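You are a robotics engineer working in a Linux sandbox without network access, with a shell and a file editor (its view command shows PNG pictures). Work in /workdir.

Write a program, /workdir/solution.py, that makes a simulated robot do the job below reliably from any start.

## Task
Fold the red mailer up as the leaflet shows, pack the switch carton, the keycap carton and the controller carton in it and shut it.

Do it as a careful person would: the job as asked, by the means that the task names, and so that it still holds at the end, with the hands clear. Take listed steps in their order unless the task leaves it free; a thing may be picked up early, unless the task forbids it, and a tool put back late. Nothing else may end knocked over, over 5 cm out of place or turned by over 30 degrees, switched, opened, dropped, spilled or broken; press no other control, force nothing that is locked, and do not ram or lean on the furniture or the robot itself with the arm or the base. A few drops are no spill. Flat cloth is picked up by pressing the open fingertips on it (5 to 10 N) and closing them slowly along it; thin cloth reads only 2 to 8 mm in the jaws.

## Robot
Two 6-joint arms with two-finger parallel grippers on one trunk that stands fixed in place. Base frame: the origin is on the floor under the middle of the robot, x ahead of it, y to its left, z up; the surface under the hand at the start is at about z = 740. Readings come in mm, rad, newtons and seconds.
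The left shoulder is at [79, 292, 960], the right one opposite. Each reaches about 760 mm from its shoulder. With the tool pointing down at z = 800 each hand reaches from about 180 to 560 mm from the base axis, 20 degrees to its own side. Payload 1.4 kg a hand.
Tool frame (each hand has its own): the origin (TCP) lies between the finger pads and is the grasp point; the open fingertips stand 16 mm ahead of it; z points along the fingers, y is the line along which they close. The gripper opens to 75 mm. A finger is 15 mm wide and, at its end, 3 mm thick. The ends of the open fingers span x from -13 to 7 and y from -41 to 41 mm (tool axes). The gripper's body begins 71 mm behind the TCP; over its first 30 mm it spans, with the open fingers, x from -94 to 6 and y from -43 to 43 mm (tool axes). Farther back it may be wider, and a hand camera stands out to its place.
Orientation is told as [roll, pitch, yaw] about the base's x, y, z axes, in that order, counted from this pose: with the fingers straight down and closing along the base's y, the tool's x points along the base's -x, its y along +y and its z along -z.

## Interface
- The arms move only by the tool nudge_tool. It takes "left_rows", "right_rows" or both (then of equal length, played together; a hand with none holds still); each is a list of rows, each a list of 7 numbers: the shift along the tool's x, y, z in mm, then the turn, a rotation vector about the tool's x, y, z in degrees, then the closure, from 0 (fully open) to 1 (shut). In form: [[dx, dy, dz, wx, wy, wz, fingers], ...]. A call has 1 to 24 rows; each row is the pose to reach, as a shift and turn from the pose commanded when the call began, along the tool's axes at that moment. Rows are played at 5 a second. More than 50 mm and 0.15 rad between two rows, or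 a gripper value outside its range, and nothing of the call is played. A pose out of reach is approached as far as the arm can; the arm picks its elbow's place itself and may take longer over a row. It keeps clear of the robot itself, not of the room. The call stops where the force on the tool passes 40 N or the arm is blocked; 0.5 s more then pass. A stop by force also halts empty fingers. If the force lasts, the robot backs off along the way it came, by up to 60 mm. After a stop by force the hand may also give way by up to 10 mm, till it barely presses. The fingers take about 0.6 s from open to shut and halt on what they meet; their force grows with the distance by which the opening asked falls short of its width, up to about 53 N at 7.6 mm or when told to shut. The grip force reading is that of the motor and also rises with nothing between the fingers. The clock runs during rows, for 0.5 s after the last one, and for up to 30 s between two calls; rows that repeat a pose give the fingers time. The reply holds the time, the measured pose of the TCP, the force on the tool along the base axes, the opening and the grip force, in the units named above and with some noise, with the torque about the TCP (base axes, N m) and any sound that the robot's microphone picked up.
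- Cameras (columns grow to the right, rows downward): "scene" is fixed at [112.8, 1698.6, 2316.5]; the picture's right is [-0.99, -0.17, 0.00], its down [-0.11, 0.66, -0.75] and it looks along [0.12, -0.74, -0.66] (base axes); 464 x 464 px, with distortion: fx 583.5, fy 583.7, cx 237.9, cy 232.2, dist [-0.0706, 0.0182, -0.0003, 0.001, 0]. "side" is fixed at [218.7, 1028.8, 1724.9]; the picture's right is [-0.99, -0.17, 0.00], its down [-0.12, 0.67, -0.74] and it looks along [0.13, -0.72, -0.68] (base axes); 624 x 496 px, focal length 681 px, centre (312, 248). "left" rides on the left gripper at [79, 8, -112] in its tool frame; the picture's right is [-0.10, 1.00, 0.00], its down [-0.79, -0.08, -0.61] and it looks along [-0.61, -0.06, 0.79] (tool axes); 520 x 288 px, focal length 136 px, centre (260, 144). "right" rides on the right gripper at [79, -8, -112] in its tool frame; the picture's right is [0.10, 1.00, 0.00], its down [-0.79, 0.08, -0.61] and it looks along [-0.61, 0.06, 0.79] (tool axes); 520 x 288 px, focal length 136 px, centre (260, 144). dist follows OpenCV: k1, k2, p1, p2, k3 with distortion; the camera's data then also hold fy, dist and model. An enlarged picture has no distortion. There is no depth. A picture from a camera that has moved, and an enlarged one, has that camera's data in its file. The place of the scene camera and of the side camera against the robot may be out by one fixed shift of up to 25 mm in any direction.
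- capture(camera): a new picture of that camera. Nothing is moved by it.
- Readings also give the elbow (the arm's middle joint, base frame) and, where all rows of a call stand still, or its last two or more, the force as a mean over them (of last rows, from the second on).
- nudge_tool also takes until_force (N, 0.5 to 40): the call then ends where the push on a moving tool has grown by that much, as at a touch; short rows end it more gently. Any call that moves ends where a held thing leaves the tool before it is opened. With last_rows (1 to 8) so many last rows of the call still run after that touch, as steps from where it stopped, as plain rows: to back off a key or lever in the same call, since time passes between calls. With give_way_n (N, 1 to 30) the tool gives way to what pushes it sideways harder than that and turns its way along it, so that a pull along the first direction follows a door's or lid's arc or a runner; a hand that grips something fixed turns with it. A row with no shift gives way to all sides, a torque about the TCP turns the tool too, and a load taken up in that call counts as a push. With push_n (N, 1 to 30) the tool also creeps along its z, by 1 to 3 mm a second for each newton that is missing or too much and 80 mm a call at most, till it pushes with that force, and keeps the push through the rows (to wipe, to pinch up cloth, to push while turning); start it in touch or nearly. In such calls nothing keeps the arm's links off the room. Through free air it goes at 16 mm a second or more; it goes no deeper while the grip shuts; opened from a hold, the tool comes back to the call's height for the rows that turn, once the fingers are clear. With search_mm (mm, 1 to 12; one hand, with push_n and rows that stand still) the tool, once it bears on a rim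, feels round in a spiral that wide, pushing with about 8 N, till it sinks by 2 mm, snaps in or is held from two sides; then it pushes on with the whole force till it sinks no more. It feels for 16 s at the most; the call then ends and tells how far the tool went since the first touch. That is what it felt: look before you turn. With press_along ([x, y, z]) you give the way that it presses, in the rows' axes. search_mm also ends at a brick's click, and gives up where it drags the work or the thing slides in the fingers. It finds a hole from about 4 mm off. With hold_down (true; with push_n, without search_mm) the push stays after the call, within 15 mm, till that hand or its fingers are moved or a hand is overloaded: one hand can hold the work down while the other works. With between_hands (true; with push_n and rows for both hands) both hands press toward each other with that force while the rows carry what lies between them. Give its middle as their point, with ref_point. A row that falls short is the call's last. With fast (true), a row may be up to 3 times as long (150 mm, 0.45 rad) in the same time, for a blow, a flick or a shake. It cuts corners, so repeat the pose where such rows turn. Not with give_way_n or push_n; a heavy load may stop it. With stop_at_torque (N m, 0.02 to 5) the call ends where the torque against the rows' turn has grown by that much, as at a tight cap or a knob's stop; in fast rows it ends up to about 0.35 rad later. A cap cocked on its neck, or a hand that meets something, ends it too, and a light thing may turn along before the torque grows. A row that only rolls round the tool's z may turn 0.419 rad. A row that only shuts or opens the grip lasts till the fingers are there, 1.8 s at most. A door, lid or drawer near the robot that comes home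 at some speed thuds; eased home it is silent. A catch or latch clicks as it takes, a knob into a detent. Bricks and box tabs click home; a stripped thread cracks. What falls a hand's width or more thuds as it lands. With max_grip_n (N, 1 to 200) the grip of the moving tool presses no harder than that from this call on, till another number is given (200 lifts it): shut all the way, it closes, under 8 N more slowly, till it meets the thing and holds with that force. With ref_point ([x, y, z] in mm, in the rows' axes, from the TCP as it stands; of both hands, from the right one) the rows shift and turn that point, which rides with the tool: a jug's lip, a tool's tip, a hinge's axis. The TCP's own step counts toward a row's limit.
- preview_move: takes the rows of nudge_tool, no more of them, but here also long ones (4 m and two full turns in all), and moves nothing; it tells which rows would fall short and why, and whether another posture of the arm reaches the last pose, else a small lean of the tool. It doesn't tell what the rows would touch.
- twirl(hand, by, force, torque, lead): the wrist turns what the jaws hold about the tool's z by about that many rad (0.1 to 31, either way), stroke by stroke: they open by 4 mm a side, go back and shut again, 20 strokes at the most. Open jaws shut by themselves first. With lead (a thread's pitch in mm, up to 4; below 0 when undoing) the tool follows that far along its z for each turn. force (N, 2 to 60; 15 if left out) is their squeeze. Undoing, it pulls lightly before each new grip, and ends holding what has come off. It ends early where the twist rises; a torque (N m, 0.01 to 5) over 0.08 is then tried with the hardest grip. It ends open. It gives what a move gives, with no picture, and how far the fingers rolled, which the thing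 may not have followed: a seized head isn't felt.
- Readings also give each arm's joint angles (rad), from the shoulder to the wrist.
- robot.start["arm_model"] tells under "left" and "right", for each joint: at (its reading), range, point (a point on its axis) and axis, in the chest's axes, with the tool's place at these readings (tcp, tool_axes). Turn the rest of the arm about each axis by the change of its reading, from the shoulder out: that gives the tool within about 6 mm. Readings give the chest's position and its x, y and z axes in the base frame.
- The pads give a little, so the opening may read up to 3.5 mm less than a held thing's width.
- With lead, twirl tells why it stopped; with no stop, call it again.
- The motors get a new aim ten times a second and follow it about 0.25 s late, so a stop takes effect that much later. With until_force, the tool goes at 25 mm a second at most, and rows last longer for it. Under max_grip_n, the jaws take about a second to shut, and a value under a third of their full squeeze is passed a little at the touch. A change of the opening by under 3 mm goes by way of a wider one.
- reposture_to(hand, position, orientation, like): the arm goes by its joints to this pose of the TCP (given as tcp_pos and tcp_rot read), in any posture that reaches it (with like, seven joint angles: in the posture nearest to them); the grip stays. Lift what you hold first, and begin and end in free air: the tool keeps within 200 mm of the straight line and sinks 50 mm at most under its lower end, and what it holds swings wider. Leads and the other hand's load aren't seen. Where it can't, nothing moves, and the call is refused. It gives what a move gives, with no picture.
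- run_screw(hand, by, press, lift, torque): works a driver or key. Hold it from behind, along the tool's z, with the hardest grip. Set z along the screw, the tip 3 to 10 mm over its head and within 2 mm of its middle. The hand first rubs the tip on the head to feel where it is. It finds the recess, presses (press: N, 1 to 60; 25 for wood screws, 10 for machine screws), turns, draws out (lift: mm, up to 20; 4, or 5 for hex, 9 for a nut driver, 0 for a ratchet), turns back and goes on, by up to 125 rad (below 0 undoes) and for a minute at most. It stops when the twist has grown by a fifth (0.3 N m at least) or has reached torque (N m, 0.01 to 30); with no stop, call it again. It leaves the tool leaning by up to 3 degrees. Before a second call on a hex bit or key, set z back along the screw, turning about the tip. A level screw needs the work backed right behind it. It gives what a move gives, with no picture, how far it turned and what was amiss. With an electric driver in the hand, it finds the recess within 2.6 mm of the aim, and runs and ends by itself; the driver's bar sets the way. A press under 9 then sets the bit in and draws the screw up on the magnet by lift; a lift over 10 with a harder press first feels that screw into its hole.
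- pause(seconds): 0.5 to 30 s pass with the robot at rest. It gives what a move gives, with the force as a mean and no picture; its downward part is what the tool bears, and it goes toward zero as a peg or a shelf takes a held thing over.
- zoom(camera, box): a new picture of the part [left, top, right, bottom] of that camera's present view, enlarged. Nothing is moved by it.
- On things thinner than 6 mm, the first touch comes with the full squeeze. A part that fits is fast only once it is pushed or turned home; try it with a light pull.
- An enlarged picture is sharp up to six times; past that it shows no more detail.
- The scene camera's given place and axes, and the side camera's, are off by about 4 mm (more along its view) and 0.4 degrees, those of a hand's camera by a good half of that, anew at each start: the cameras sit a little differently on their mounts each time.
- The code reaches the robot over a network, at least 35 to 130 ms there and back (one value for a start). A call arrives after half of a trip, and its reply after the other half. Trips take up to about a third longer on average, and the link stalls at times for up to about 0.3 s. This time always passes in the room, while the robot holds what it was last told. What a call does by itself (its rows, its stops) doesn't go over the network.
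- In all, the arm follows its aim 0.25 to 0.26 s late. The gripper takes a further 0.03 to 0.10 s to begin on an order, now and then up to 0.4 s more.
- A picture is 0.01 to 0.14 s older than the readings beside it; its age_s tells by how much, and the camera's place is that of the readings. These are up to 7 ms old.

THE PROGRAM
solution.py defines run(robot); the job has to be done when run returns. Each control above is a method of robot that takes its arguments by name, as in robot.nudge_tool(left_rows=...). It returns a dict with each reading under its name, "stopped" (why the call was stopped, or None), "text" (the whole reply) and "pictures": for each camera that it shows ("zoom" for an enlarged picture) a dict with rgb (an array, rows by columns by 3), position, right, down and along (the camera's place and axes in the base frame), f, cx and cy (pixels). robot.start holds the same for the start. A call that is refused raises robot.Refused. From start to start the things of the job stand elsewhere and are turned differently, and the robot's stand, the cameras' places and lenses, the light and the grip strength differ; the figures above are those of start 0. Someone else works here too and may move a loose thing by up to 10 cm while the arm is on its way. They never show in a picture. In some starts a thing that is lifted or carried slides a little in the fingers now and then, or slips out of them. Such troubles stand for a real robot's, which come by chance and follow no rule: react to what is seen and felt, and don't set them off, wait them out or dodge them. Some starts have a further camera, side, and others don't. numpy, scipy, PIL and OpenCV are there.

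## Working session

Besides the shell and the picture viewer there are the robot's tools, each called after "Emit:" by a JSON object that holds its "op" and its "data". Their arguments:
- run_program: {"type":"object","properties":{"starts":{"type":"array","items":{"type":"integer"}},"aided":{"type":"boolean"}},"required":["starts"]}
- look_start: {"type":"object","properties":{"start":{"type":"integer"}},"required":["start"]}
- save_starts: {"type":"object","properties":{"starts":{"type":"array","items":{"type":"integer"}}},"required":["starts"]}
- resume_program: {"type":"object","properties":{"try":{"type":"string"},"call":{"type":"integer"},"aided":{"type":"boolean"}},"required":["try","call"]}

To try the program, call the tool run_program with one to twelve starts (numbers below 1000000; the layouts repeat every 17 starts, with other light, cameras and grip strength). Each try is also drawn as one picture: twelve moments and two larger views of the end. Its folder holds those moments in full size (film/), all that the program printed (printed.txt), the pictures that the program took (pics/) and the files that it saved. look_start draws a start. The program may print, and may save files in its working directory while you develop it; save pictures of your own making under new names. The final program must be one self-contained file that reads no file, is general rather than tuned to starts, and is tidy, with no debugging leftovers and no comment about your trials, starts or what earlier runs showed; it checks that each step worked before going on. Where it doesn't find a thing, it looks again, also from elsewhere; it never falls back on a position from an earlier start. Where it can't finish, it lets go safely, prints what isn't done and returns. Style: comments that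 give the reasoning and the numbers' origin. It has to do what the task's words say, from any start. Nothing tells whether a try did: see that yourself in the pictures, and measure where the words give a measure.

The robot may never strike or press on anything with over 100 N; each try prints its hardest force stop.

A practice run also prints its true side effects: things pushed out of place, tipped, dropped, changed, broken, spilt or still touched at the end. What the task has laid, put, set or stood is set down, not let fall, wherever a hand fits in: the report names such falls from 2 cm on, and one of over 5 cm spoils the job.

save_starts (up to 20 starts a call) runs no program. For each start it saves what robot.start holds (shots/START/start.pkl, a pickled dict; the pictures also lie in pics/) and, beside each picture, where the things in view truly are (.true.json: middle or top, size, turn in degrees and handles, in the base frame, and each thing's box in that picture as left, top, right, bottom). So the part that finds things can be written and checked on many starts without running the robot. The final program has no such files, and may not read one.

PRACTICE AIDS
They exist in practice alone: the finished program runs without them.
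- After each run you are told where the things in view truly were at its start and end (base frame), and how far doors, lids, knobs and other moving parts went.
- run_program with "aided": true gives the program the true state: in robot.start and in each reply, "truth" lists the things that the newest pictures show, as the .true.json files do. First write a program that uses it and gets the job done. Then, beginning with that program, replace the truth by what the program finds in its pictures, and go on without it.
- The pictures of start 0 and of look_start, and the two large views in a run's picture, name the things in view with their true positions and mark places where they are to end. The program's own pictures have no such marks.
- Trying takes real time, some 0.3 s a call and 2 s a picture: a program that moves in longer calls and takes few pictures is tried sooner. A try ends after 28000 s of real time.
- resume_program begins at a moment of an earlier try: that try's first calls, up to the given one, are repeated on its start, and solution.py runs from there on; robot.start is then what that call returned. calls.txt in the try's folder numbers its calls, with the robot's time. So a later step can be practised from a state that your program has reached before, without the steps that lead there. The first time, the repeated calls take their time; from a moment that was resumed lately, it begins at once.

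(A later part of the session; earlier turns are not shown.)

```bash
cd /workdir; ls; ls src dev; wc -l src/*; cat src/a_base.py src/b_arm.py
```

```text
__pycache__
dev
ortho0.py
pics
runs
shots
solution.py
src
start0
dev:
a10.py
a11.py
a12.py
a13.py
a2.py
a3.py
a4.py
a5.py
a6.py
a7.py
a8.py
a9.py
arm.py
b1.py
b2.py
b3.py
b4.py
b5.py
c1.py
c2.py
clr.py
d.sh
dry.py
e1.py
e10.py
e11.py
e12.py
e13.py
e14.py
e15.py
e16.py
e17.py
e18.py
e19.py
e2.py
e20.py
e21.py
e22.py
e23.py
e24.py
e25.py
e26.py
e27.py
e28_shut.py
e3.py
e4.py
e5.py
e6.py
e7.py
e8.py
e9.py
fit.py
kin.py
lid.py
m.sh
mk.sh
model.py
mont.py
off.py
rob.py
side.py
steps.py
t.py
tail.py
truth.pkl
v.sh
x.py

src:
a_base.py
b_arm.py
c_model.py
d_see.py
e_cal.py
  109 src/a_base.py
  258 src/b_arm.py
   79 src/c_model.py
  165 src/d_see.py
   94 src/e_cal.py
  705 total
"""Fold the red mailer, pack the three cartons in it and shut it.

The mailer is a roll-end tray with a hinged lid. The program keeps a model of it (its place on the
table and the angle of every crease), fits that model to the pictures of the two hand cameras before
and after each step, and repeats a step whose result it does not see. The arms are soft, so every
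waypoint names the force that the finger is to exert there and the command is laid beyond the
waypoint by as much as the joints give under that force.

Units are mm, N and N mm; angles are degrees, except joint angles and rotation vectors (rad).
"""
from collections import namedtuple
from copy import copy
from itertools import product

import cv2
import numpy as np
from scipy.optimize import least_squares, minimize
from scipy.spatial.transform import Rotation

HANDS = ('left', 'right')
OTHER = {'left': 'right', 'right': 'left'}
SIDE = {'left': -1, 'right': 1}
TABLE = 740.0
ZERO = np.zeros(3)


class Trouble(Exception):
    """A move or a step did not go as planned."""


# ---------------------------------------------------------------------------------------- geometry

def sin(degrees):
    return np.sin(np.radians(degrees))


def cos(degrees):
    return np.cos(np.radians(degrees))


def unit(v):
    return np.asarray(v, float) / np.linalg.norm(v)


def rotation(vector):
    return cv2.Rodrigues(np.asarray(vector, float))[0]


def rotation_vector(R):
    return Rotation.from_matrix(R).as_rotvec()


def rx(degrees):
    return rotation([np.radians(degrees), 0, 0])


def ry(degrees):
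    return rotation([0, np.radians(degrees), 0])


def rz(degrees):
    return rotation([0, 0, np.radians(degrees)])


def pose(place=ZERO, R=np.eye(3)):
    T = np.eye(4)
    T[:3, :3], T[:3, 3] = R, place
    return T


def inv(T):
    return pose(-T[:3, :3].T @ T[:3, 3], T[:3, :3].T)


def apply(T, points):
    return np.asarray(points, float) @ T[:3, :3].T + T[:3, 3]


def about(point, R):
    """The turn R about an axis through a point."""
    return pose(point - R @ point, R)


def twist(x):
    return pose(x[:3], rotation(x[3:]))


def difference(A, B):
    """Shift and rotation vector that lead from pose B to pose A."""
    return np.r_[A[:3, 3] - B[:3, 3], rotation_vector(A[:3, :3] @ B[:3, :3].T)]


def blend(A, B, share):
    step = share * difference(B, A)
    return pose(A[:3, 3] + step[:3], rotation(step[3:]) @ A[:3, :3])


def on_table(x, y, yaw):
    return pose([x, y, TABLE], rz(yaw))


def yaw_of(T):
    return np.degrees(np.arctan2(T[1, 0], T[0, 0]))


def wrapped(degrees):
    return (degrees + 180) % 360 - 180


# -------------------------------------------------------------------------------------------- arms

TOOL_DOWN = np.diag([-1.0, 1.0, -1.0])      # the attitude from which the readings count
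TIP = np.array([1.0, 0.0, 16.0])            # middle of the shut fingers' flat end, tool frame
FULL_GAP = 75.0
JOINTS = [0, 1, 3, 4, 5, 6]                 # the third joint of the readings never moves
# Measured on the arms: how far friction leaves each joint behind its command (rad), and the
# joints' spring rates (N m per rad).
STICK = np.array([0.003, 0.0065, 0.005, 0.004, 0.004, 0.004])
SPRING = np.array([80.0, 80.0, 80.0, 10.0, 10.0, 10.0])
# An arm's errors, as their usual value and spread: for each joint an offset, a bend per N m of
# weight and a backlash; then the tool's pose on the wrist and the arm's pose on the trunk.
ERROR_MEAN = np.r_[np.zeros(6), 0, 0.001, 0, 0.006, 0.006, 0, 0, 0, 0, [0.001] * 3, np.zeros(12)]
ERROR_SPREAD = np.r_[np.radians([0.5, 0.7, 0.7, 1.4, 1.4, 1.4]), 0.0005, 0.001, 0.001, 0.004, 0.004, 0.003,
                     [0.001] * 6, [0.7] * 3, np.radians([0.25] * 3), [2.0] * 3, np.radians([0.7, 0.7, 0.2])]
BACKLASH_TORQUE = np.array([1, 1, 1, 0.05, 0.03, 0.01])     # N m that take a joint's play up


def read_pose(reply, hand):
    return pose(reply[hand + '_tcp_pos'], Rotation.from_euler('xyz', reply[hand + '_tcp_rot']).as_matrix() @ TOOL_DOWN)


def camera_pose(picture):
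    axes = np.c_[picture['right'], picture['down'], picture['along']]
    return pose(picture['position'], Rotation.from_matrix(axes).as_matrix())


class Chain:
    """The joints of one arm as robot.start describes them."""

    def __init__(self, model, chest):
        self.at = np.array(model['at'])[JOINTS]
        self.low, self.high = np.array(model['range'])[JOINTS].T
        self.points = np.array(model['point'])[JOINTS] + chest
        self.axes = np.array([unit(a) for a in np.array(model['axis'])[JOINTS]])
        self.tool = pose(model['tcp'] + chest, Rotation.from_matrix(np.transpose(model['tool_axes'])).as_matrix())

    def forward(self, q):
        """The tool's pose, its Jacobian and the places of the joints."""
        R, shift, places, axes = np.eye(3), ZERO, np.zeros((6, 3)), np.zeros((6, 3))
        for i in range(6):
            places[i], axes[i] = R @ self.points[i] + shift, R @ self.axes[i]
            R = R @ rotation(self.axes[i] * (q[i] - self.at[i]))
            shift = places[i] - R @ self.points[i]
        T = pose(shift, R) @ self.tool
        return T, np.r_[np.cross(axes, T[:3, 3] - places).T, axes.T], places

    def inverse(self, T, q):
        """The joint angles near q for a tool pose, and by how much they miss it (1 rad as 200 mm)."""
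        weight = np.array([1, 1, 1, 200, 200, 200.0])
        for _ in range(40):
            reached, J, _ = self.forward(q)
            miss, J = difference(T, reached) * weight, J * weight[:, None]
            if np.linalg.norm(miss) < 0.05:
                break
            step = np.linalg.solve(J.T @ J + 25 * np.eye(6), J.T @ miss)
            q = np.clip(q + step * min(1, 0.4 / np.abs(step).max()), self.low, self.high)
        return q, np.linalg.norm(miss)


class Arm:
    """Where a soft arm truly is for its readings, and what to command to bring it somewhere."""

    def __init__(self, hand, start):
        self.chain = Chain(start['arm_model'][hand], np.array(start['chest position']))
        self.errors = ERROR_MEAN
        self.q = self.chain.at
        self.camera = inv(read_pose(start, hand)) @ camera_pose(start['pictures'][hand])
        self.gap = FULL_GAP
        self.settle(read_pose(start, hand))

    def settle(self, command):
        """Take the present pose as the aim, as the robot does after a stop."""
        self.command, self.aim, self.load = command, self.true_pose(), np.zeros(6)
        self.q_aim, self.trailing = self.q, np.zeros(6)

    def weight_torque(self, q):
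        """N m on each joint, for upper arm, forearm, wrist and gripper of 1.5, 1, 0.8 and 0.9 kg."""
        T, J, at = self.chain.forward(q)
        links = ((1, 1.5, (at[1] + at[2]) / 2), (2, 1.0, (at[2] + at[3]) / 2),
                 (3, 0.8, at[4]), (5, 0.9, (2 * at[5] + T[:3, 3]) / 3))
        return np.array([sum(kg * np.cross(middle - at[i], [0, 0, -0.00981]) @ J[3:, i]
                             for joint, kg, middle in links if joint >= i) for i in range(6)])

    @staticmethod
    def bend(errors, torque):
        return errors[:6] + errors[6:12] * torque + errors[12:18] * np.tanh(torque / BACKLASH_TORQUE)

    def mount(self, errors):
        return pose(self.chain.points[0]) @ twist(errors[24:]) @ pose(-self.chain.points[0])

    def pose_with(self, errors, q, torque):
        return self.mount(errors) @ self.chain.forward(q + self.bend(errors, torque))[0] @ twist(errors[18:24])

    def true_pose(self):
        return self.pose_with(self.errors, self.q, self.weight_torque(self.q))

    def tip(self):
        return apply(self.true_pose(), TIP)

    def readings_for(self, T, near):
        wanted = inv(self.mount(self.errors)) @ T @ inv(twist(self.errors[18:24]))
        q, miss = self.chain.inverse(wanted, near + self.errors[:6])
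        return q - self.bend(self.errors, self.weight_torque(q)), miss

    def plan(self, T, load):
        """The command that brings the tool truly to T while it exerts a force and a moment at TIP."""
        q, miss = self.readings_for(T, self.q_aim)
        if miss > 2:
            raise Trouble('a pose is out of reach')
        tool, J, _ = self.chain.forward(q)
        at_tip = np.r_[J[:3] + np.cross(J[3:].T, tool[:3, :3] @ TIP).T, J[3:]]
        self.trailing = np.clip(self.trailing + (q - self.q_aim) / 0.004, -1, 1)
        self.aim, self.load, self.q_aim = T, load, q
        self.command = self.chain.forward(q + at_tip.T @ load / 1000 / SPRING + STICK * self.trailing)[0]
        return self.command


# A waypoint: the tool's point `part` goes to `place` with the attitude `turn` and exerts `force`
# there; `gap` is the opening (None: as before) and `also` holds further pairs of force and part.
# Waypoints are written for the right hand in the mailer's frame and mirrored for the left hand.
Way = namedtuple('Way', 'place turn force part gap also', defaults=(ZERO, TIP, None, ()))
Row = namedtuple('Row', 'pose load gap')
# The frame of a mailer that lies square in front of the robot, with its origin under the trunk.
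AHEAD = on_table(0, 0, -90)


def held(lean=0, pitch=0, yaw=0):
    """The right hand's attitude. All 0: fingers down, their wide back toward the lid, closing along u.

    lean tips the wrist outward, pitch tips it toward the robot, yaw turns the fingers' back inward.
    """
    return ry(lean) @ rx(pitch) @ rz(yaw) @ np.array([[0, -1, 0], [-1, 0, 0], [0, 0, -1.0]])


def shifted(way, shift, force=ZERO):
    return way._replace(place=np.add(way.place, shift), force=force, also=())


class Rig:
    """The robot, and what is known of the things in front of it."""

    def __init__(self, robot):
        self.robot = robot
        self.arm = {hand: Arm(hand, robot.start) for hand in HANDS}
        self.box = AHEAD        # the mailer's frame
        self.fold = {}          # crease angles; those not named are flat
        self.cartons = {}       # name -> pose of each carton that is not packed yet
        self.clicked = False
        self.read(robot.start)

    def read(self, reply):
        if 'left_tcp_pos' in reply:
            self.reply = reply
            for hand, arm in self.arm.items():
                arm.q = np.array(reply[hand + '_joint angles'])[JOINTS]
        self.clicked |= 'click' in reply['text']
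        return reply

    def call(self, control, **arguments):
        try:
            return self.read(getattr(self.robot, control)(**arguments))
        except self.robot.Refused as refusal:
            raise Trouble(f'{control} was refused: {refusal}') from refusal

    def width(self, hand):
        return self.reply[hand + '_gripper_width']

    def off_aim(self, hand):
        return self.arm[hand].tip() - apply(self.arm[hand].aim, TIP)

    def resolve(self, hand, way, frame=None):
        """A waypoint as the TCP's pose in the base frame and the force and moment at TIP."""
        frame = self.box if frame is None else frame
        M, Y = frame[:3, :3] @ np.diag([SIDE[hand], 1, 1]), np.diag([1, SIDE[hand], 1])
        R = M @ way.turn @ Y
        load = sum(np.r_[M @ force, np.cross(R @ Y @ (part - TIP), M @ force)]
                   for force, part in ((way.force, way.part), *way.also))
        return Row(pose(frame[:3, 3] + M @ way.place - R @ Y @ way.part, R), load, way.gap)

    def legs(self, hand, ways, frame=None):
        """For each waypoint the rows that lead to it: 35 mm, 0.11 rad, 3 N or 12 mm of opening a row."""
        arm = self.arm[hand]
        last, legs = Row(arm.aim, arm.load, arm.gap), []
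        for way in ways:
            goal = way if isinstance(way, Row) else self.resolve(hand, way, frame)
            goal = goal._replace(gap=last.gap if goal.gap is None else goal.gap)
            step = difference(goal.pose, last.pose)
            effort = np.linalg.norm((goal.load - last.load) * [1, 1, 0.6, 0.005, 0.005, 0.005])
            count = int(np.ceil(max(1, np.linalg.norm(step[:3]) / 35 + effort / 3,
                                    np.linalg.norm(step[3:]) / 0.11 + effort / 4, abs(goal.gap - last.gap) / 12)))
            legs.append([Row(blend(last.pose, goal.pose, s), last.load + s * (goal.load - last.load),
                             last.gap + s * (goal.gap - last.gap)) for s in np.arange(1, count + 1) / count])
            last = goal
        return legs

    def move(self, hand, *ways, **options):
        self.move_both({hand: ways}, **options)

    def mirror(self, *ways, **options):
        self.move_both({hand: ways for hand in HANDS}, **options)

    def move_both(self, ways, frame=None, in_step=False, **options):
        """Each hand follows its waypoints; in step, they pass each pair of them at the same moment."""
        legs = {hand: self.legs(hand, ways[hand], frame) for hand in ways}
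        if in_step:
            counts = [max(map(len, pair)) for pair in zip(*legs.values())]
            legs = {hand: [[leg[-(-(i + 1) * len(leg) // n) - 1] for i in range(n)] for leg, n in zip(legs[hand], counts)]
                    for hand in legs}
        self.play({hand: sum(legs[hand], []) for hand in legs}, **options)

    def grip(self, hands, gap, force=200, rows=4):
        """Set the opening where the hands stand; the squeeze stays limited to `force` from here on."""
        self.play({hand: [Row(self.arm[hand].aim, self.arm[hand].load, gap)] * rows for hand in hands}, max_grip_n=force)

    def play(self, paths, **options):
        """Send rows to the robot. They are all planned first, so nothing moves if one is out of reach."""
        arms = {hand: copy(self.arm[hand]) for hand in paths}
        steps = []
        for i in range(max(map(len, paths.values()))):
            rows = {hand: path[min(i, len(path) - 1)] for hand, path in paths.items()}
            before = {hand: arm.command for hand, arm in arms.items()}
            jumps = np.array([difference(arm.plan(*rows[hand][:2]), before[hand]) for hand, arm in arms.items()])
            parts = 1 + int((np.linalg.norm(jumps.reshape(-1, 2, 3), axis=2) / [49, 0.147]).max())    # a row's limits
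            steps += [{hand: (blend(before[hand], arm.command, (k + 1) / parts), rows[hand].gap)
                       for hand, arm in arms.items()} for k in range(parts)]
        for first in range(0, len(steps), 24):
            self.send(steps[first:first + 24], options)
        for hand, arm in arms.items():
            arm.q, arm.gap = self.arm[hand].q, paths[hand][-1].gap
            self.arm[hand] = arm

    def send(self, steps, options):
        arguments = {}
        for hand in steps[0]:
            moves = [(inv(self.arm[hand].command) @ step[hand][0], step[hand][1]) for step in steps]
            arguments[hand + '_rows'] = [np.r_[T[:3, 3], np.degrees(rotation_vector(T[:3, :3])),
                                               np.clip(1 - gap / FULL_GAP, 0, 1)].tolist() for T, gap in moves]
        reply = self.call('nudge_tool', **arguments, **options)
        for hand, (command, gap) in steps[-1].items():
            self.arm[hand].command, self.arm[hand].gap = command, gap
        if reply['stopped'] or 'out of reach' in reply['text']:
            for hand, arm in self.arm.items():
                arm.settle(read_pose(reply, hand))
            raise Trouble(reply['stopped'] or 'a hand fell short of its pose')

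    def wait(self, seconds):
        self.call('pause', seconds=seconds)

    def shot(self, hand, box=None):
        """A picture from a hand's camera, or an enlarged part of it."""
        if box is None:
            picture = self.call('capture', camera=hand)['pictures'][hand]
        else:
            picture = self.call('zoom', camera=hand, box=box)['pictures']['zoom']
        return Shot(picture, self.arm[hand].true_pose() @ self.arm[hand].camera)
```

```bash
cd /workdir; cat src/c_model.py src/d_see.py src/e_cal.py
```

```text
# -------------------------------------------------------------------------------------- the mailer
# The mailer's frame: origin on the table under the middle of the base, u to the right, v toward
# the lid, z up. The outlines are those of the flat blank, measured in pictures of it.

CARD = 3.0      # thickness; the creases lie in the middle of it
# A panel hangs on its parent by a crease through `at`, square to the direction `out`.
Panel = namedtuple('Panel', 'parent at out outline')


def panels():
    def symmetric(half):
        return half + [(-u, v) for u, v in half[::-1]]

    def flipped(points, along_u, along_v=1):
        return [(u * along_u, v * along_v) for u, v in points][::along_u * along_v]

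    table = {
        'base': (None, None, None, symmetric([(93, -51.5), (93, 51.5)])),
        'front': ('base', (0, -51.5), (0, -1),
                  symmetric([(0, -98.6), (5.6, -100), (9.6, -104), (11, -109.4), (90, -109.4), (90, -51.5)])),
        'back': ('base', (0, 51.5), (0, 1), symmetric([(90, 51.5), (90, 110)])),
        'lid': ('back', (0, 110), (0, 1), symmetric([(82.3, 110), (82.3, 209.6)])),
        'tuck': ('lid', (0, 209.6), (0, 1),
                 symmetric([(77.3, 209.6), (77.3, 240), (75.6, 248.3), (70.8, 255.3), (63.8, 259.9), (55.5, 261.6)]))}
    ear = [(90, 55), (133, 55), (137.4, 59.3), (137.4, 91.7), (112.8, 105.9), (90, 107.4)]
    for hand, s in SIDE.items():
        for name, parent, u, outline in (
                ('outer', 'base', 93, flipped([(93, -51.5), (99, -53), (151.3, -53), (151.3, 53), (99, 53), (93, 51.5)], s)),
                ('top', hand + ' outer', 151.3, flipped([(151.3, -48.9), (158.1, -48.7), (158.1, 48.7), (151.3, 48.9)], s)),
                ('inner', hand + ' top', 158.1, flipped([(158.1, -48.7), (214, -45.5), (214, 45.5), (158.1, 48.7)], s)),
                ('front ear', 'front', 90, flipped(ear, s, -1)),
                ('back ear', 'back', 90, flipped(ear, s)),
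                ('wing', 'lid', 82.3, flipped([(82.3, 113.4), (90.4, 114.2), (97.5, 117.3), (104.9, 122.4), (115, 132.1),
                                               (123, 142.5), (131, 155), (131, 186), (82.3, 203.2)], s))):
            table[f'{hand} {name}'] = (parent, (u * s, 0), (s, 0), outline)
    return {name: Panel(*entry[:3], np.array([(u, v, 0.0) for u, v in entry[3]])) for name, entry in table.items()}


PANELS = panels()


def crease(name):
    """A point of a crease and its axis, in the flat blank."""
    panel = PANELS[name]
    return np.array([*panel.at, CARD / 2]), np.array([panel.out[1], -panel.out[0], 0.0])


def panel_poses(fold):
    """For each panel, what takes its points from the flat blank to the folded mailer."""
    poses = {'base': np.eye(4)}
    for name, panel in list(PANELS.items())[1:]:
        point, axis = crease(name)
        poses[name] = poses[panel.parent] @ about(point, rotation(axis * np.radians(fold.get(name, 0))))
    return poses


def carried_by(name):
    return [name] + [moved for child, panel in PANELS.items() if panel.parent == name for moved in carried_by(child)]


def rim_points(spacing=4):
    """Points along all outlines: the number of their panel, their place and the outward direction."""
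    points = []
    for index, panel in enumerate(PANELS.values()):
        for a, b in zip(panel.outline, np.roll(panel.outline, -1, 0)):
            count = int(np.linalg.norm(b - a) / spacing)
            points += [(index, a + (b - a) * (i + 0.5) / count, np.cross(unit(b - a), [0, 0, 1])) for i in range(count)]
    return map(np.array, zip(*points))


RIM_PANEL, RIM, RIM_OUT = rim_points()
RIM_MOVED_BY = {name: np.isin(np.array(list(PANELS))[RIM_PANEL], carried_by(name)) for name in PANELS}


def place_rim(poses, points):
    T = np.array(list(poses))[RIM_PANEL]
    return np.einsum('nij,nj->ni', T[:, :3, :3], points) + T[:, :3, 3]


# ------------------------------------------------------------------------------ seeing the mailer

class Shot:
    """A picture, the pose of its camera, and which of its pixels show the red card."""

    def __init__(self, picture, camera):
        self.lens = {key: picture[key] for key in ('f', 'fy', 'cx', 'cy', 'dist') if key in picture}
        self.rgb, self.camera = picture['rgb'].astype('f4'), camera
        self.size = np.array(self.rgb.shape[1::-1])
        R, G, B = cv2.GaussianBlur(self.rgb, (0, 0), 0.6).transpose(2, 0, 1)
        # Ratios of colours hold in any light. The black fingers are neither card nor background:
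        # they may hide either, and background has to be brighter than the card's green to count.
        self.card = (R - G > 0.38 * R) & (R - G > 10) & (B > 0.6 * G) & (B < 1.6 * G + 5)
        self.background = (R - G < 0.25 * R) & (G > 1.15 * (np.median(G[self.card]) if self.card.any() else 40))
        self.vote = self.card.astype('f4') - self.background

    def pixel(self, X):
        """Where points in the camera's frame lie in the picture."""
        x, y = np.moveaxis(X[..., :2] / np.maximum(X[..., 2:], 1e-3), -1, 0)
        lens = self.lens
        if 'dist' in lens:
            k1, k2, p1, p2, k3 = lens['dist']
            r = np.minimum(x * x + y * y, 6)
            x, y = x * k + 2 * p1 * x * y + p2 * (r + 2 * x * x), y * k + p1 * (r + 2 * y * y) + 2 * p2 * x * y
        return np.stack([x * lens['f'] + lens['cx'], y * lens.get('fy', lens['f']) + lens['cy']], -1) - 0.5

    def at(self, image, points):
        """An image's values at a two-dimensional array of points in the base frame."""
        return sample(image, self.pixel(apply(inv(self.camera), points)))


def sample(image, xy):
    """An image's values between its pixels; 0 outside of it."""
    return cv2.remap(image.astype('f4'), np.clip(xy, -9, 9999).astype('f4'), None, cv2.INTER_LINEAR)


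def seen_faces(view, fold):
    """The panels' poses in a camera, each moved to the face of the card that the camera sees."""
    poses = [view @ T for T in panel_poses(fold).values()]
    return [T @ pose([0, 0, CARD * (-T[:3, 2] @ T[:3, 3] > CARD / 2)]) for T in poses]


def silhouette(shot, faces):
    mask = np.zeros(shot.card.shape, 'u1')
    for T, panel in zip(faces, PANELS.values()):
        X = apply(T, panel.outline)
        if X[:, 2].min() > 10:
            cv2.fillPoly(mask, [np.round(shot.pixel(X) * 16).astype('i4')], 1, shift=4)
    return cv2.morphologyEx(mask, cv2.MORPH_CLOSE, np.ones((3, 3), 'u1'))


def overlap(shots, box, fold):
    """Card pixels that the model covers less the background pixels that it covers."""
    return sum(shot.vote[silhouette(shot, seen_faces(inv(shot.camera) @ box, fold)) > 0].sum() for shot in shots)


def mismatch(shots, box, fold):
    """The share of the mailer's picture that the model gets wrong by more than a pixel or two."""
    wrong = area = 0
    for shot in shots:
        mask = silhouette(shot, seen_faces(inv(shot.camera) @ box, fold))
        # Print on the lid and cartons in the tray are holes in the card, and no mismatch.
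        outlines = cv2.findContours(shot.card.astype('u1'), cv2.RETR_EXTERNAL, cv2.CHAIN_APPROX_SIMPLE)[0]
        filled = cv2.drawContours(np.zeros_like(mask), outlines, -1, 1, -1)
        patches = cv2.connectedComponents(filled)[1]
        card = np.isin(patches, patches[(mask & filled) > 0])
        margin = np.ones((5, 5), 'u1')
        wrong += (card & ~cv2.dilate(mask, margin).astype(bool)).sum()
        wrong += (shot.background & ~card & cv2.erode(mask, margin).astype(bool)).sum()
        area += (card & (mask > 0)).sum()
    return (wrong + 50) / (area + 50)


def search_box(shots, box, fold, span, turn):
    """The pose within a span (mm) and a turn of `box` that puts most of the model's points on card."""
    points = place_rim(panel_poses(fold).values(), RIM - 3 * RIM_OUT)[::7]
    x, y, yaw = *box[:2, 3], yaw_of(box)
    step, swing = min(20, span / 3), min(8, turn / 2)
    for _ in range(3):
        shifts = np.array([(x + dx, y + dy, TABLE) for dx, dy in product(np.arange(-span, span + 0.1, step), repeat=2)])
        yaws = yaw + np.arange(-turn, turn + 0.1, swing)
        votes = [cv2.GaussianBlur(shot.vote, (0, 0), 0.5 + step / 6) for shot in shots]
        scores = np.array([sum(shot.at(vote, shifts[:, None] + points @ rz(angle).T).sum(1)
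                               for shot, vote in zip(shots, votes)) for angle in yaws])
        best_yaw, best_shift = np.unravel_index(scores.argmax(), scores.shape)
        x, y, yaw = *shifts[best_shift, :2], yaws[best_yaw]
        span, turn, step, swing = step, swing, step / 3, swing / 3
    return on_table(x, y, yaw)


def edge_offsets(shot, view, fold, reach):
    """The model's outline points: their numbers, places in the camera, picture normals, and how many
    pixels farther out the edge of the card is seen."""
    faces = seen_faces(view, fold)
    X = place_rim(faces, RIM)
    xy = shot.pixel(X)
    along = shot.pixel(place_rim(faces, RIM + np.cross(RIM_OUT, [0, 0, 1]))) - xy
    outward = shot.pixel(place_rim(faces, RIM + RIM_OUT)) - xy
    normal = along[:, ::-1] * [1, -1] / (np.linalg.norm(along, axis=1)[:, None] + 1e-9)
    normal *= np.sign((normal * outward).sum(1))[:, None]
    inside = sample(silhouette(shot, faces), xy[:, None] + np.array([-4, -2, 2, 3.5, 5, 7])[:, None] * normal[:, None]) > 0.5
    used = np.flatnonzero((X[:, 2] > 20) & (xy > 3).all(1) & (xy < shot.size - 4).all(1)
                          & inside[:, :2].all(1) & ~inside[:, 2:].any(1))
    if not len(used):
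        return used, X[used], normal[used], np.zeros(0)
    # Along each normal, in half pixels: the steepest fall of redness with card before it and
    # background behind it, nearer ones preferred.
    offsets = np.arange(-reach - 6, reach + 8.1, 0.5)
    line = xy[used, None] + offsets[:, None] * normal[used, None]
    red = sample(shot.rgb[..., 0] - shot.rgb[..., 1], line)
    card, background = sample(shot.card, line) > 0.5, sample(shot.background, line) > 0.5
    k = np.arange(12, len(offsets) - 16)
    fall = red[:, k - 2] + red[:, k - 1] - red[:, k + 1] - red[:, k + 2]
    is_edge = card[:, k - 5] & ~card[:, k + 5] & (background[:, k + 8] | background[:, k + 15])
    score = fall * is_edge * (1 - 0.5 * np.abs(offsets[k]) / reach)
    around = np.clip(score.argmax(1)[:, None] + np.arange(-3, 4), 0, len(k) - 1)
    fall = np.take_along_axis(fall, around, 1)
    weight = np.maximum(fall - 0.3 * fall[:, 3:4], 0)
    found = (weight * offsets[k][around]).sum(1) / (weight.sum(1) + 1e-9)
    good = score.max(1) > 5
    return used[good], X[used[good]], normal[used[good]], found[good]


Fit = namedtuple('Fit', 'box fold cameras points scatter')


def fit_edges(shots, box, fold, doubt, box_doubt=(50, 0.5), camera_doubt=(0.7, 0.003), reaches=(10, 6, 4, 3, 2, 2)):
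    """Fit the model's outline to the card's edges. `doubt` names creases and how far each may be
    off; the other two tell that (mm, rad) for the mailer's pose and for the cameras."""
    fold, cameras = {**dict.fromkeys(doubt, 0.0), **fold}, [shot.camera for shot in shots]
    own = 3 + len(doubt)
    spread = np.r_[box_doubt[0], box_doubt, np.radians(list(doubt.values())), np.tile(np.repeat(camera_doubt, 3), len(shots))]
    total = np.zeros(len(spread))
    for reach in reaches:
        poses, slopes, offsets = panel_poses(fold), [], []
        for i, (shot, camera) in enumerate(zip(shots, cameras)):
            view = inv(camera) @ box
            used, X, normal, found = edge_offsets(shot, view, fold, reach)
            per_mm = shot.lens['f'] * np.c_[normal / X[:, 2:], -(normal * X[:, :2]).sum(1) / X[:, 2] ** 2]
            J = np.zeros((len(used), len(spread)))
            J[:, :2] = per_mm @ view[:3, :2]
            J[:, 2] = (np.cross(view[:3, 2], X - view[:3, 3]) * per_mm).sum(1)
            for j, name in enumerate(doubt):
                (point, axis), T = crease(name), view @ poses[name]
                J[:, 3 + j] = (np.cross(T[:3, :3] @ axis, X - apply(T, point)) * per_mm).sum(1) * RIM_MOVED_BY[name][used]
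            J[:, own + 6 * i:own + 6 * i + 6] = -np.c_[per_mm, np.cross(X, per_mm)]
            slopes.append(J)
            offsets.append(found)
        J, found = np.vstack(slopes), np.concatenate(offsets)
        if len(found) < 20:
            return Fit(box, fold, cameras, 0, np.inf)
        step = np.zeros(len(spread))
        for tolerance in (reach, reach / 2, reach / 4, max(0.3, reach / 6)):      # false edges lose weight
            weight = 4 / reach ** 2 / (1 + ((found - J @ step) / tolerance) ** 2)
            step = np.linalg.solve(J.T @ (J * weight[:, None]) + np.diag(spread ** -2),
                                   J.T @ (weight * found) - total / spread ** 2)
        total += step
        box = box @ pose([*step[:2], 0], rotation([0, 0, step[2]]))
        fold.update({name: fold[name] + np.degrees(turn) for name, turn in zip(doubt, step[3:])})
        cameras = [camera @ twist(step[own + 6 * i:own + 6 * i + 6]) for i, camera in enumerate(cameras)]
    left = np.abs(found - J @ step)
    return Fit(box, fold, cameras, int((left < 1).sum()), np.median(left))


# ------------------------------------------------------------------------------------- calibration
# The readings are off by some millimetres and degrees, and folding needs about a millimetre. The
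# flat blank is a large target of known shape: seen from several postures it gives each arm's errors.

# (u, x, z) of the fingertips and (lean, pitch, yaw): postures like those of the work itself.
CALIBRATION_VIEWS = (((150, 300, 110), (10, 0, 20)), ((140, 270, 80), (30, 0, 90)), ((150, 390, 70), (35, 17, 90)),
                     ((190, 440, 110), (60, 0, 80)), ((170, 410, 60), (52, 26, 0)), ((170, 380, 70), (40, 0, -55)),
                     ((150, 470, 80), (8, 28, -10)), ((240, 380, 150), (10, 15, 0)))
FINGER_CORNERS = np.array([[7.3, -38.6, 13], [7.3, 38.6, 13]])      # the open fingers' topmost points in a picture


def centre_camera(rig, hand):
    """Correct the camera's place on the hand by where it sees the open fingertips."""
    arm, shot = rig.arm[hand], rig.shot(hand, [205, 105, 315, 165])
    red = cv2.GaussianBlur(shot.rgb[..., 0], (0, 0), 1)     # table and card are both bright in red

    def expected(shift):
        return shot.pixel(apply(inv(arm.camera), FINGER_CORNERS + shift))

    seen = []
    for x, y in expected(ZERO).astype(int):
        left, top = max(0, x - 45), max(0, y - 45)
        window = red[top:y + 60, left:x + 45]
        dark = window < (np.median(window[:12]) + np.percentile(window[-30:], 15)) / 2
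        count, labels, sizes, _ = cv2.connectedComponentsWithStats(dark.astype('u1'))
        if count < 2:
            return False
        rows, columns = np.nonzero(labels == 1 + sizes[1:, cv2.CC_STAT_AREA].argmax())
        seen.append([left + columns[rows <= rows.min() + 3].mean(), top + rows.min() - 0.5])
    fit = least_squares(lambda shift: (expected(shift) - seen).ravel(), ZERO)
    if np.abs(fit.x).max() > 8 or np.abs(fit.fun).max() > 4:
        return False
    arm.camera = pose(-fit.x) @ arm.camera
    return True


def blank_in_tool(rig, hand):
    """The pose of the flat blank as this hand sees it, or None."""
    shot = rig.shot(hand)
    guess = search_box([shot], on_table(360, 0, 0), {}, 200, 180)
    fit = fit_edges([shot], guess, {}, {}, (0.01, 1e-5), (30, 0.1), (24, 16, 12, 8, 5, 3, 2, 2, 2))
    shot.camera = fit.cameras[0]
    if fit.points < 100 or fit.scatter > 0.3 or mismatch([shot], fit.box, {}) > 0.05:
        return None
    return inv(shot.camera) @ fit.box


def solve_errors(rig, views):
    """Fit both arms' errors and the blank's pose to the views; tell how far each view is off (mm)."""
    count = len(ERROR_MEAN)
    hand, q, torque, blank = views[-1]
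    first = rig.arm[hand].pose_with(ERROR_MEAN, q, torque) @ rig.arm[hand].camera @ blank

    def unpack(x):
        errors = {hand: ERROR_MEAN + ERROR_SPREAD * x[i * count:(i + 1) * count] for i, hand in enumerate(HANDS)}
        return errors, on_table(*(first[:2, 3] + x[-3:-1]), yaw_of(first) + x[-1])

    def misses(x):
        errors, box = unpack(x)
        # A view is good to about 0.5 mm and 0.002 rad.
        return np.concatenate([x[:-3]] + [
            difference(rig.arm[hand].pose_with(errors[hand], q, torque), box @ inv(rig.arm[hand].camera @ blank))
            / np.repeat([0.5, 0.002], 3) for hand, q, torque, blank in views])

    fit = least_squares(misses, np.zeros(2 * count + 3), max_nfev=5)
    return (*unpack(fit.x), 0.5 * np.linalg.norm(fit.fun[2 * count:].reshape(-1, 6), axis=1))


def calibrate(rig):
    """Find the flat blank and, from it, the errors of both arms."""
    views, centred = [], set()
    rig.mirror(Way((200, 300, 190), held(), gap=FULL_GAP), frame=AHEAD)
    for place, attitude in CALIBRATION_VIEWS:
        way = Way(place, held(*attitude))
        rig.move_both({hand: [way._replace(gap=0 if hand in centred else FULL_GAP), way] for hand in HANDS}, AHEAD)
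        for hand, arm in rig.arm.items():
            if hand not in centred and centre_camera(rig, hand):
                centred.add(hand)
            blank = blank_in_tool(rig, hand)
            if blank is not None:
                views.append((hand, arm.q, arm.weight_torque(arm.q), blank))
    # Views that disagree with the rest are dropped one by one.
    while len(centred) == 2 and all(sum(view[0] == hand for view in views) >= 6 for hand in HANDS):
        errors, box, off = solve_errors(rig, views)
        if off.max() < 4:
            rig.box = box
            for hand, arm in rig.arm.items():
                arm.errors = errors[hand]
                arm.aim = arm.pose_with(arm.errors, arm.q_aim, arm.weight_torque(arm.q_aim))
            return
        views.pop(off.argmax())
    raise Trouble('the flat mailer was not seen well enough')
```

```bash
cd /workdir; cat dev/x.py dev/steps.py
```

```text
R0=np.array([[0,-1,0],[-1,0,0],[0,0,-1.]])
SIDE={'right':1,'left':-1}; OTHER={'right':'left','left':'right'}
def held(lean=0,pitch=0,yaw=0):
    """Right hand's attitude in the box frame. lean: top outward, pitch: top toward the robot, yaw: fin inward."""
    return ry(lean)@rx(pitch)@rz(yaw)@R0
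def W(g,h,p,R,F=(0,0,0),pt=TIP,*more):
    if more and np.isscalar(more[-1]): return (*W(g,h,p,R,F,pt,*more[:-1]),more[-1])
    """more: further (force, tool point) pairs"""
    M=g.B[:3,:3]@np.diag([SIDE[h],1,1.]); Y=np.diag([1,SIDE[h],1.]); R=M@R@Y
    w=sum(np.r_[M@f,np.cross(R@Y@(np.array(at)-TIP),M@f)] for f,at in((F,pt),*more))
    return pose(g.B[:3,3]+M@p-R@Y@pt,R),w
def loc(g,h): return apply(inv(g.B),g.arm[h].tip())*[SIDE[h],1,1]
def felt(g,h): return g.B[:3,:3].T@g.arm[h].felt()*[SIDE[h],1,1]
def st(g,h,*a): log(*a,loc(g,h),'F',felt(g,h),g.angles())
def go(g,h,*ws,**k): return g.go(h,*[W(g,h,*w) for w in ws],**k)
def both(g,h,a,b,**k):
    P={h:[W(g,h,*w) for w in a],OTHER[h]:[W(g,OTHER[h],*w) for w in b]}
    return g.both(P['left'],P['right'],**k)
def press(p,R,N=22): return [(np.add(p,[0,0,25]),R),(np.add(p,[0,0,5]),R),(p,R,(0,0,-N))]
def look(g,h,free={},tag=''):
    a=g.arm[h]; pic=g.snap(h); C=a.true()@a.cam
    rec(kind='look',pic=dict(pic),C=C,B=g.B,fold=dict(g.fold),truth=dict(g.truth),fresh=g.fresh)
    g.B,g.fold,q=fit_box([(pic,C)],g.B,g.fold,free)
    log('look',tag,g.B[:2,3],np.degrees(logrot(g.B[:3,:3]))[2],{n:round(g.fold[n]) for n in free},q['n'],q['share'],q['res'],'T:',g.angles())
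    if q['n']: cv2.imwrite('look%03d.png'%g.calls,overlay(pic,q['cams'][0],g.B,g.fold))
def peek(g,p=(0,0,40),half=170,cam='side'): g.zoom_at(cam,g.at(*p),half)
def on_panel(g,name,p,**ang): return apply(panel_poses({**g.fold,**ang})[name],p)
def lifted(T,z): return pose(T[:3,3]+[0,0,z],T[:3,:3])
def drag(g,B1,P=(175,-15,3),R=None,N=3):
    R=held(15,15,0) if R is None else R
    both(g,'right',press(P,R,N),press(P,R,N))
    B0=g.B; paths={h:[] for h in HANDS}; prev={h:W(g,h,P,R)[0][:3,3] for h in HANDS}
    for s in np.linspace(0,1,11)[1:]:
        g.B=blend(B0,B1,s)
        for h in HANDS:
            T=W(g,h,P,R)[0]; paths[h].append((T,np.r_[.55*N*unit(T[:3,3]-prev[h])+[0,0,-N],0,0,0])); prev[h]=T[:3,3]
    for h in HANDS: paths[h].append(paths[h][-1])
    g.both(paths['left'],paths['right'])
    up=[(P,R),(np.add(P,[0,0,30]),R)]; both(g,'right',up,up)
def front_edge(g,u,th,R,N,T,c,r=109.4,z=3):
    p=on_panel(g,'front',(u,-r,z),front=th); t=np.radians(th)
    return (p,R,(0,N*np.cos(t)+T*np.sin(t),-N*np.sin(t)+T*np.cos(t)),c)
O=np.zeros(3)
END=np.array([[x,y,16.] for x in(-4,6) for y in(-2.2,2.2)])
def sole(R): return END[(END@R[2]).argmin()]
def land(p,R,N=1,pt=None,top=25,side=(0,0)):
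    """Down to a touch: the finger's lowest corner ends at height p[2], pt over p."""
    pt=sole(R) if pt is None else np.array(pt,float); p=np.add(p,[0,0,R[2]@(pt-sole(R))])
    return [(p+[0,0,z],R,O,pt) for z in(top,13,7,3.5)]+[(p,R,(0,0,-min(N,2)),pt),(p,R,(*side,-N),pt)]
def press(p,R,N=19,side=(0,0)): return land(p,R,N,side=side)
VIEW=((170,-120,110),held(10,0,25))
def home(g,*hs,x=325,y=170,z=110):
    """Viewing pose, fixed in the robot's frame."""
    B=g.B; g.B=pose([x,0,TABLE],rz(-90)); P={h:g.line(h,W(g,h,(y,0,z),held(10,0,25))) for h in hs or HANDS}; g.B=B; g.play(P)
HINGE=np.array([0,-51.5,1.5])
def tipped(f): return pose(HINGE-rx(f)@HINGE,rx(f))
def show(g,f,**fold):
    """dry run only: check the present hand poses against this state of the box"""
    if 'clear' in globals():
        B=g.B; old=g.fold; g.B=B@tipped(f); g.fold={**old,**fold}; g.play({h:[(a.aim,a.push)] for h,a in g.arm.items()}); g.B=B; g.fold=old
def together(g,h,pairs,**k):
    """Both hands through pairs of waypoints, in step."""
    o=OTHER[h]; P={h:[],o:[]}; last={}
    for pair in pairs:
        Ws={n:W(g,n,*w) for n,w in zip((h,o),pair)}; seg={}
        for n in P:
            pre=len(g.line(n,*last[n])) if n in last else 0; last.setdefault(n,[]).append(Ws[n]); seg[n]=g.line(n,*last[n])[pre:]
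        m=max(map(len,seg.values()))
        for n in P: P[n]+=[seg[n][int(np.ceil((i+1)*len(seg[n])/m))-1] for i in range(m)]
    return g.play(P,**k)
def looks(g,hs=HANDS,**free):
    home(g)
    for h in hs: look(g,h,free,h[0])
def pin_down(p,R,N=19,side=(0,0)): return [(np.add(p,[25,-10,105]),R),(np.add(p,[8,-4,45]),R)]+press(p,R,N,side)
def pin_up(p,R): return [(p,R,(0,0,-2),sole(R)),(np.add(p,[0,0,8]),R),(np.add(p,[8,-4,45]),R),(np.add(p,[25,-10,105]),R)]
def fold_front(g,h='right'):
    u=27; pin=((28,22,3),held(22,6,90)); f0=g.fold['front']; c=np.array([1,-2.2,16.])
    def P(th,M,N=0,gap=0):
        pitch=np.interp(th,[35,70,95,125],[28,18,20,45]); R=held(43,pitch,90)
        t=np.radians(th); er=np.array([0,-np.cos(t),np.sin(t)]); et=np.array([0,np.sin(t),np.cos(t)])
        # the finger's face is steeper than the wall by this much; then it bears on the wall's edge
        wedge=max(0,90-pitch+14-th); s=np.radians(wedge); lever=58 if wedge>2 else 43
        tip=HINGE+[u,0,0]+58*er-(1.5+gap)*et-14*(np.cos(s)*er+np.sin(s)*et)
        return (tip,R,M/lever*et-N*er,c),lever,et
    p=P(f0,0)[0]
    both(g,h,[(p[0]+[50,-20,80],*p[1:])]*10+[(p[0]+[8,-16,14],*p[1:]),(p[0]+[0,-9,0],*p[1:])],pin_down(*pin,24))
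    for ths in((f0,f0+10,f0+20,f0+30),(65,75),(85,),(95,),(105,),(117,),(129,),(141,)):
        ws=[P(th,270*min(1,(th-f0)/30),np.interp(th,[25,55,75],[2,1.5,0]))[0] for th in ths]
        both(g,h,ws,[(*pin,(0,-3,-24),sole(pin[1]))]); w,lever,et=P(ths[-1],0)
        peek(g,(0,-30,30),120); st(g,h,ths[-1],'err',g.B[:3,:3].T@g.err(h),'M',felt(g,h)@et*lever)
    show(g,0,front=140); g.call('pause',seconds=20)
    both(g,h,[P(th,M)[0] for th,M in((130,200),(115,130),(100,60),(85,0),(72,0))]+[((u+45,-100,110),held(30,15,90))],[(*pin,(0,0,-20),sole(pin[1]))]*9+pin_up(*pin)); g.fold['front']=82
def wing_pinch(g,h,e=40):
    z=np.array([-np.cos(np.radians(e)),-np.sin(np.radians(e)),0]); R=axes(z,[0,0,1])
    if R[1,0]>0: R=axes(z,[0,0,-1])
    w=g.fold.get('wing'+h[0].upper(),0); l0=g.fold['lid']
    def K(f,b,out=0,N=0,T=0,lid=None):
        P=tipped(f)@panel_poses(dict(back=b,lid=l0 if lid is None else lid,wingR=w))['wingR']
        return (apply(P,[110,170,1.5]-out*z),P[:3,:3]@R,N*P[:3,1]+T*P[:3,2],O)
    return K
def fold_back(g,h='right'):
    pin=((142,5,3),held(35,0,0)); b0=g.fold['back']; c=(1,0,16)
    def P(b,T,out=0):
        t=np.radians(b); R=rx(np.interp(b,[75,110,140],[-5,12,22]))@held(62,0,90)
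        p=on_panel(g,'lid',(92,172,-2.5),back=b,lid=g.fold['lid']+T*2.5)
        return (p+[out,0,0],R,T*np.array([0,-np.sin(t),np.cos(t)]),c)
    both(g,h,[((230,20,130),held(45,5,60)),P(b0-6,0,65),P(b0-6,0)],pin_down(*pin,18))
    go(g,h,*[P(b,2.6*(b-b0)/(140-b0)) for b in np.linspace(b0,142,8)]); show(g,0,back=140,lid=6)
    peek(g,(0,0,80),200); st(g,h,'back140'); g.call('pause',seconds=20)
    go(g,h,*[P(b,max(0,(b-82)/25)) for b in(130,115,100,85,72)],P(72,0,65),((230,0,150),held(25,5,50))); g.fold['back']=82
    go(g,OTHER[h],*pin_up(*pin))
def fold_ears(g,h):
    pin=((25,12,3),held(25,17,90)); R=held(40,0,-62); s='R' if h=='right' else 'L'
    for k,(wall,sv) in enumerate((('b',1),('f',-1))):
        def P(a,F,r=34,z=13):
            t=np.radians(a); n=np.array([np.sin(t),sv*np.cos(t),0])
            return (np.array([90+r*np.cos(t),sv*(53-r*np.sin(t)),z])+n*5,held(40,np.interp(a,[40,120],[0,18]) if sv>0 else 0,-62),-F*n)
        way=[((185,sv*40,90),R),((160,sv*70,35),R),P(-18,0,38)]
        if k==0: both(g,h,way,pin_down(*pin,19))
        else: go(g,h,*way)
        go(g,h,*[P(a,2.2) for a in(10,30,50,70,90,110,125,141)]); show(g,0,**{wall+'ear'+s:140})
        g.call('pause',seconds=12)
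        go(g,h,*[P(a,F) for a,F in((125,1.4),(105,.6),(85,0),(60,0))],((150,sv*25,30),R)); g.fold[wall+'ear'+s]=80
    both(g,h,[((185,-30,100),R)],pin_up(*pin))
```

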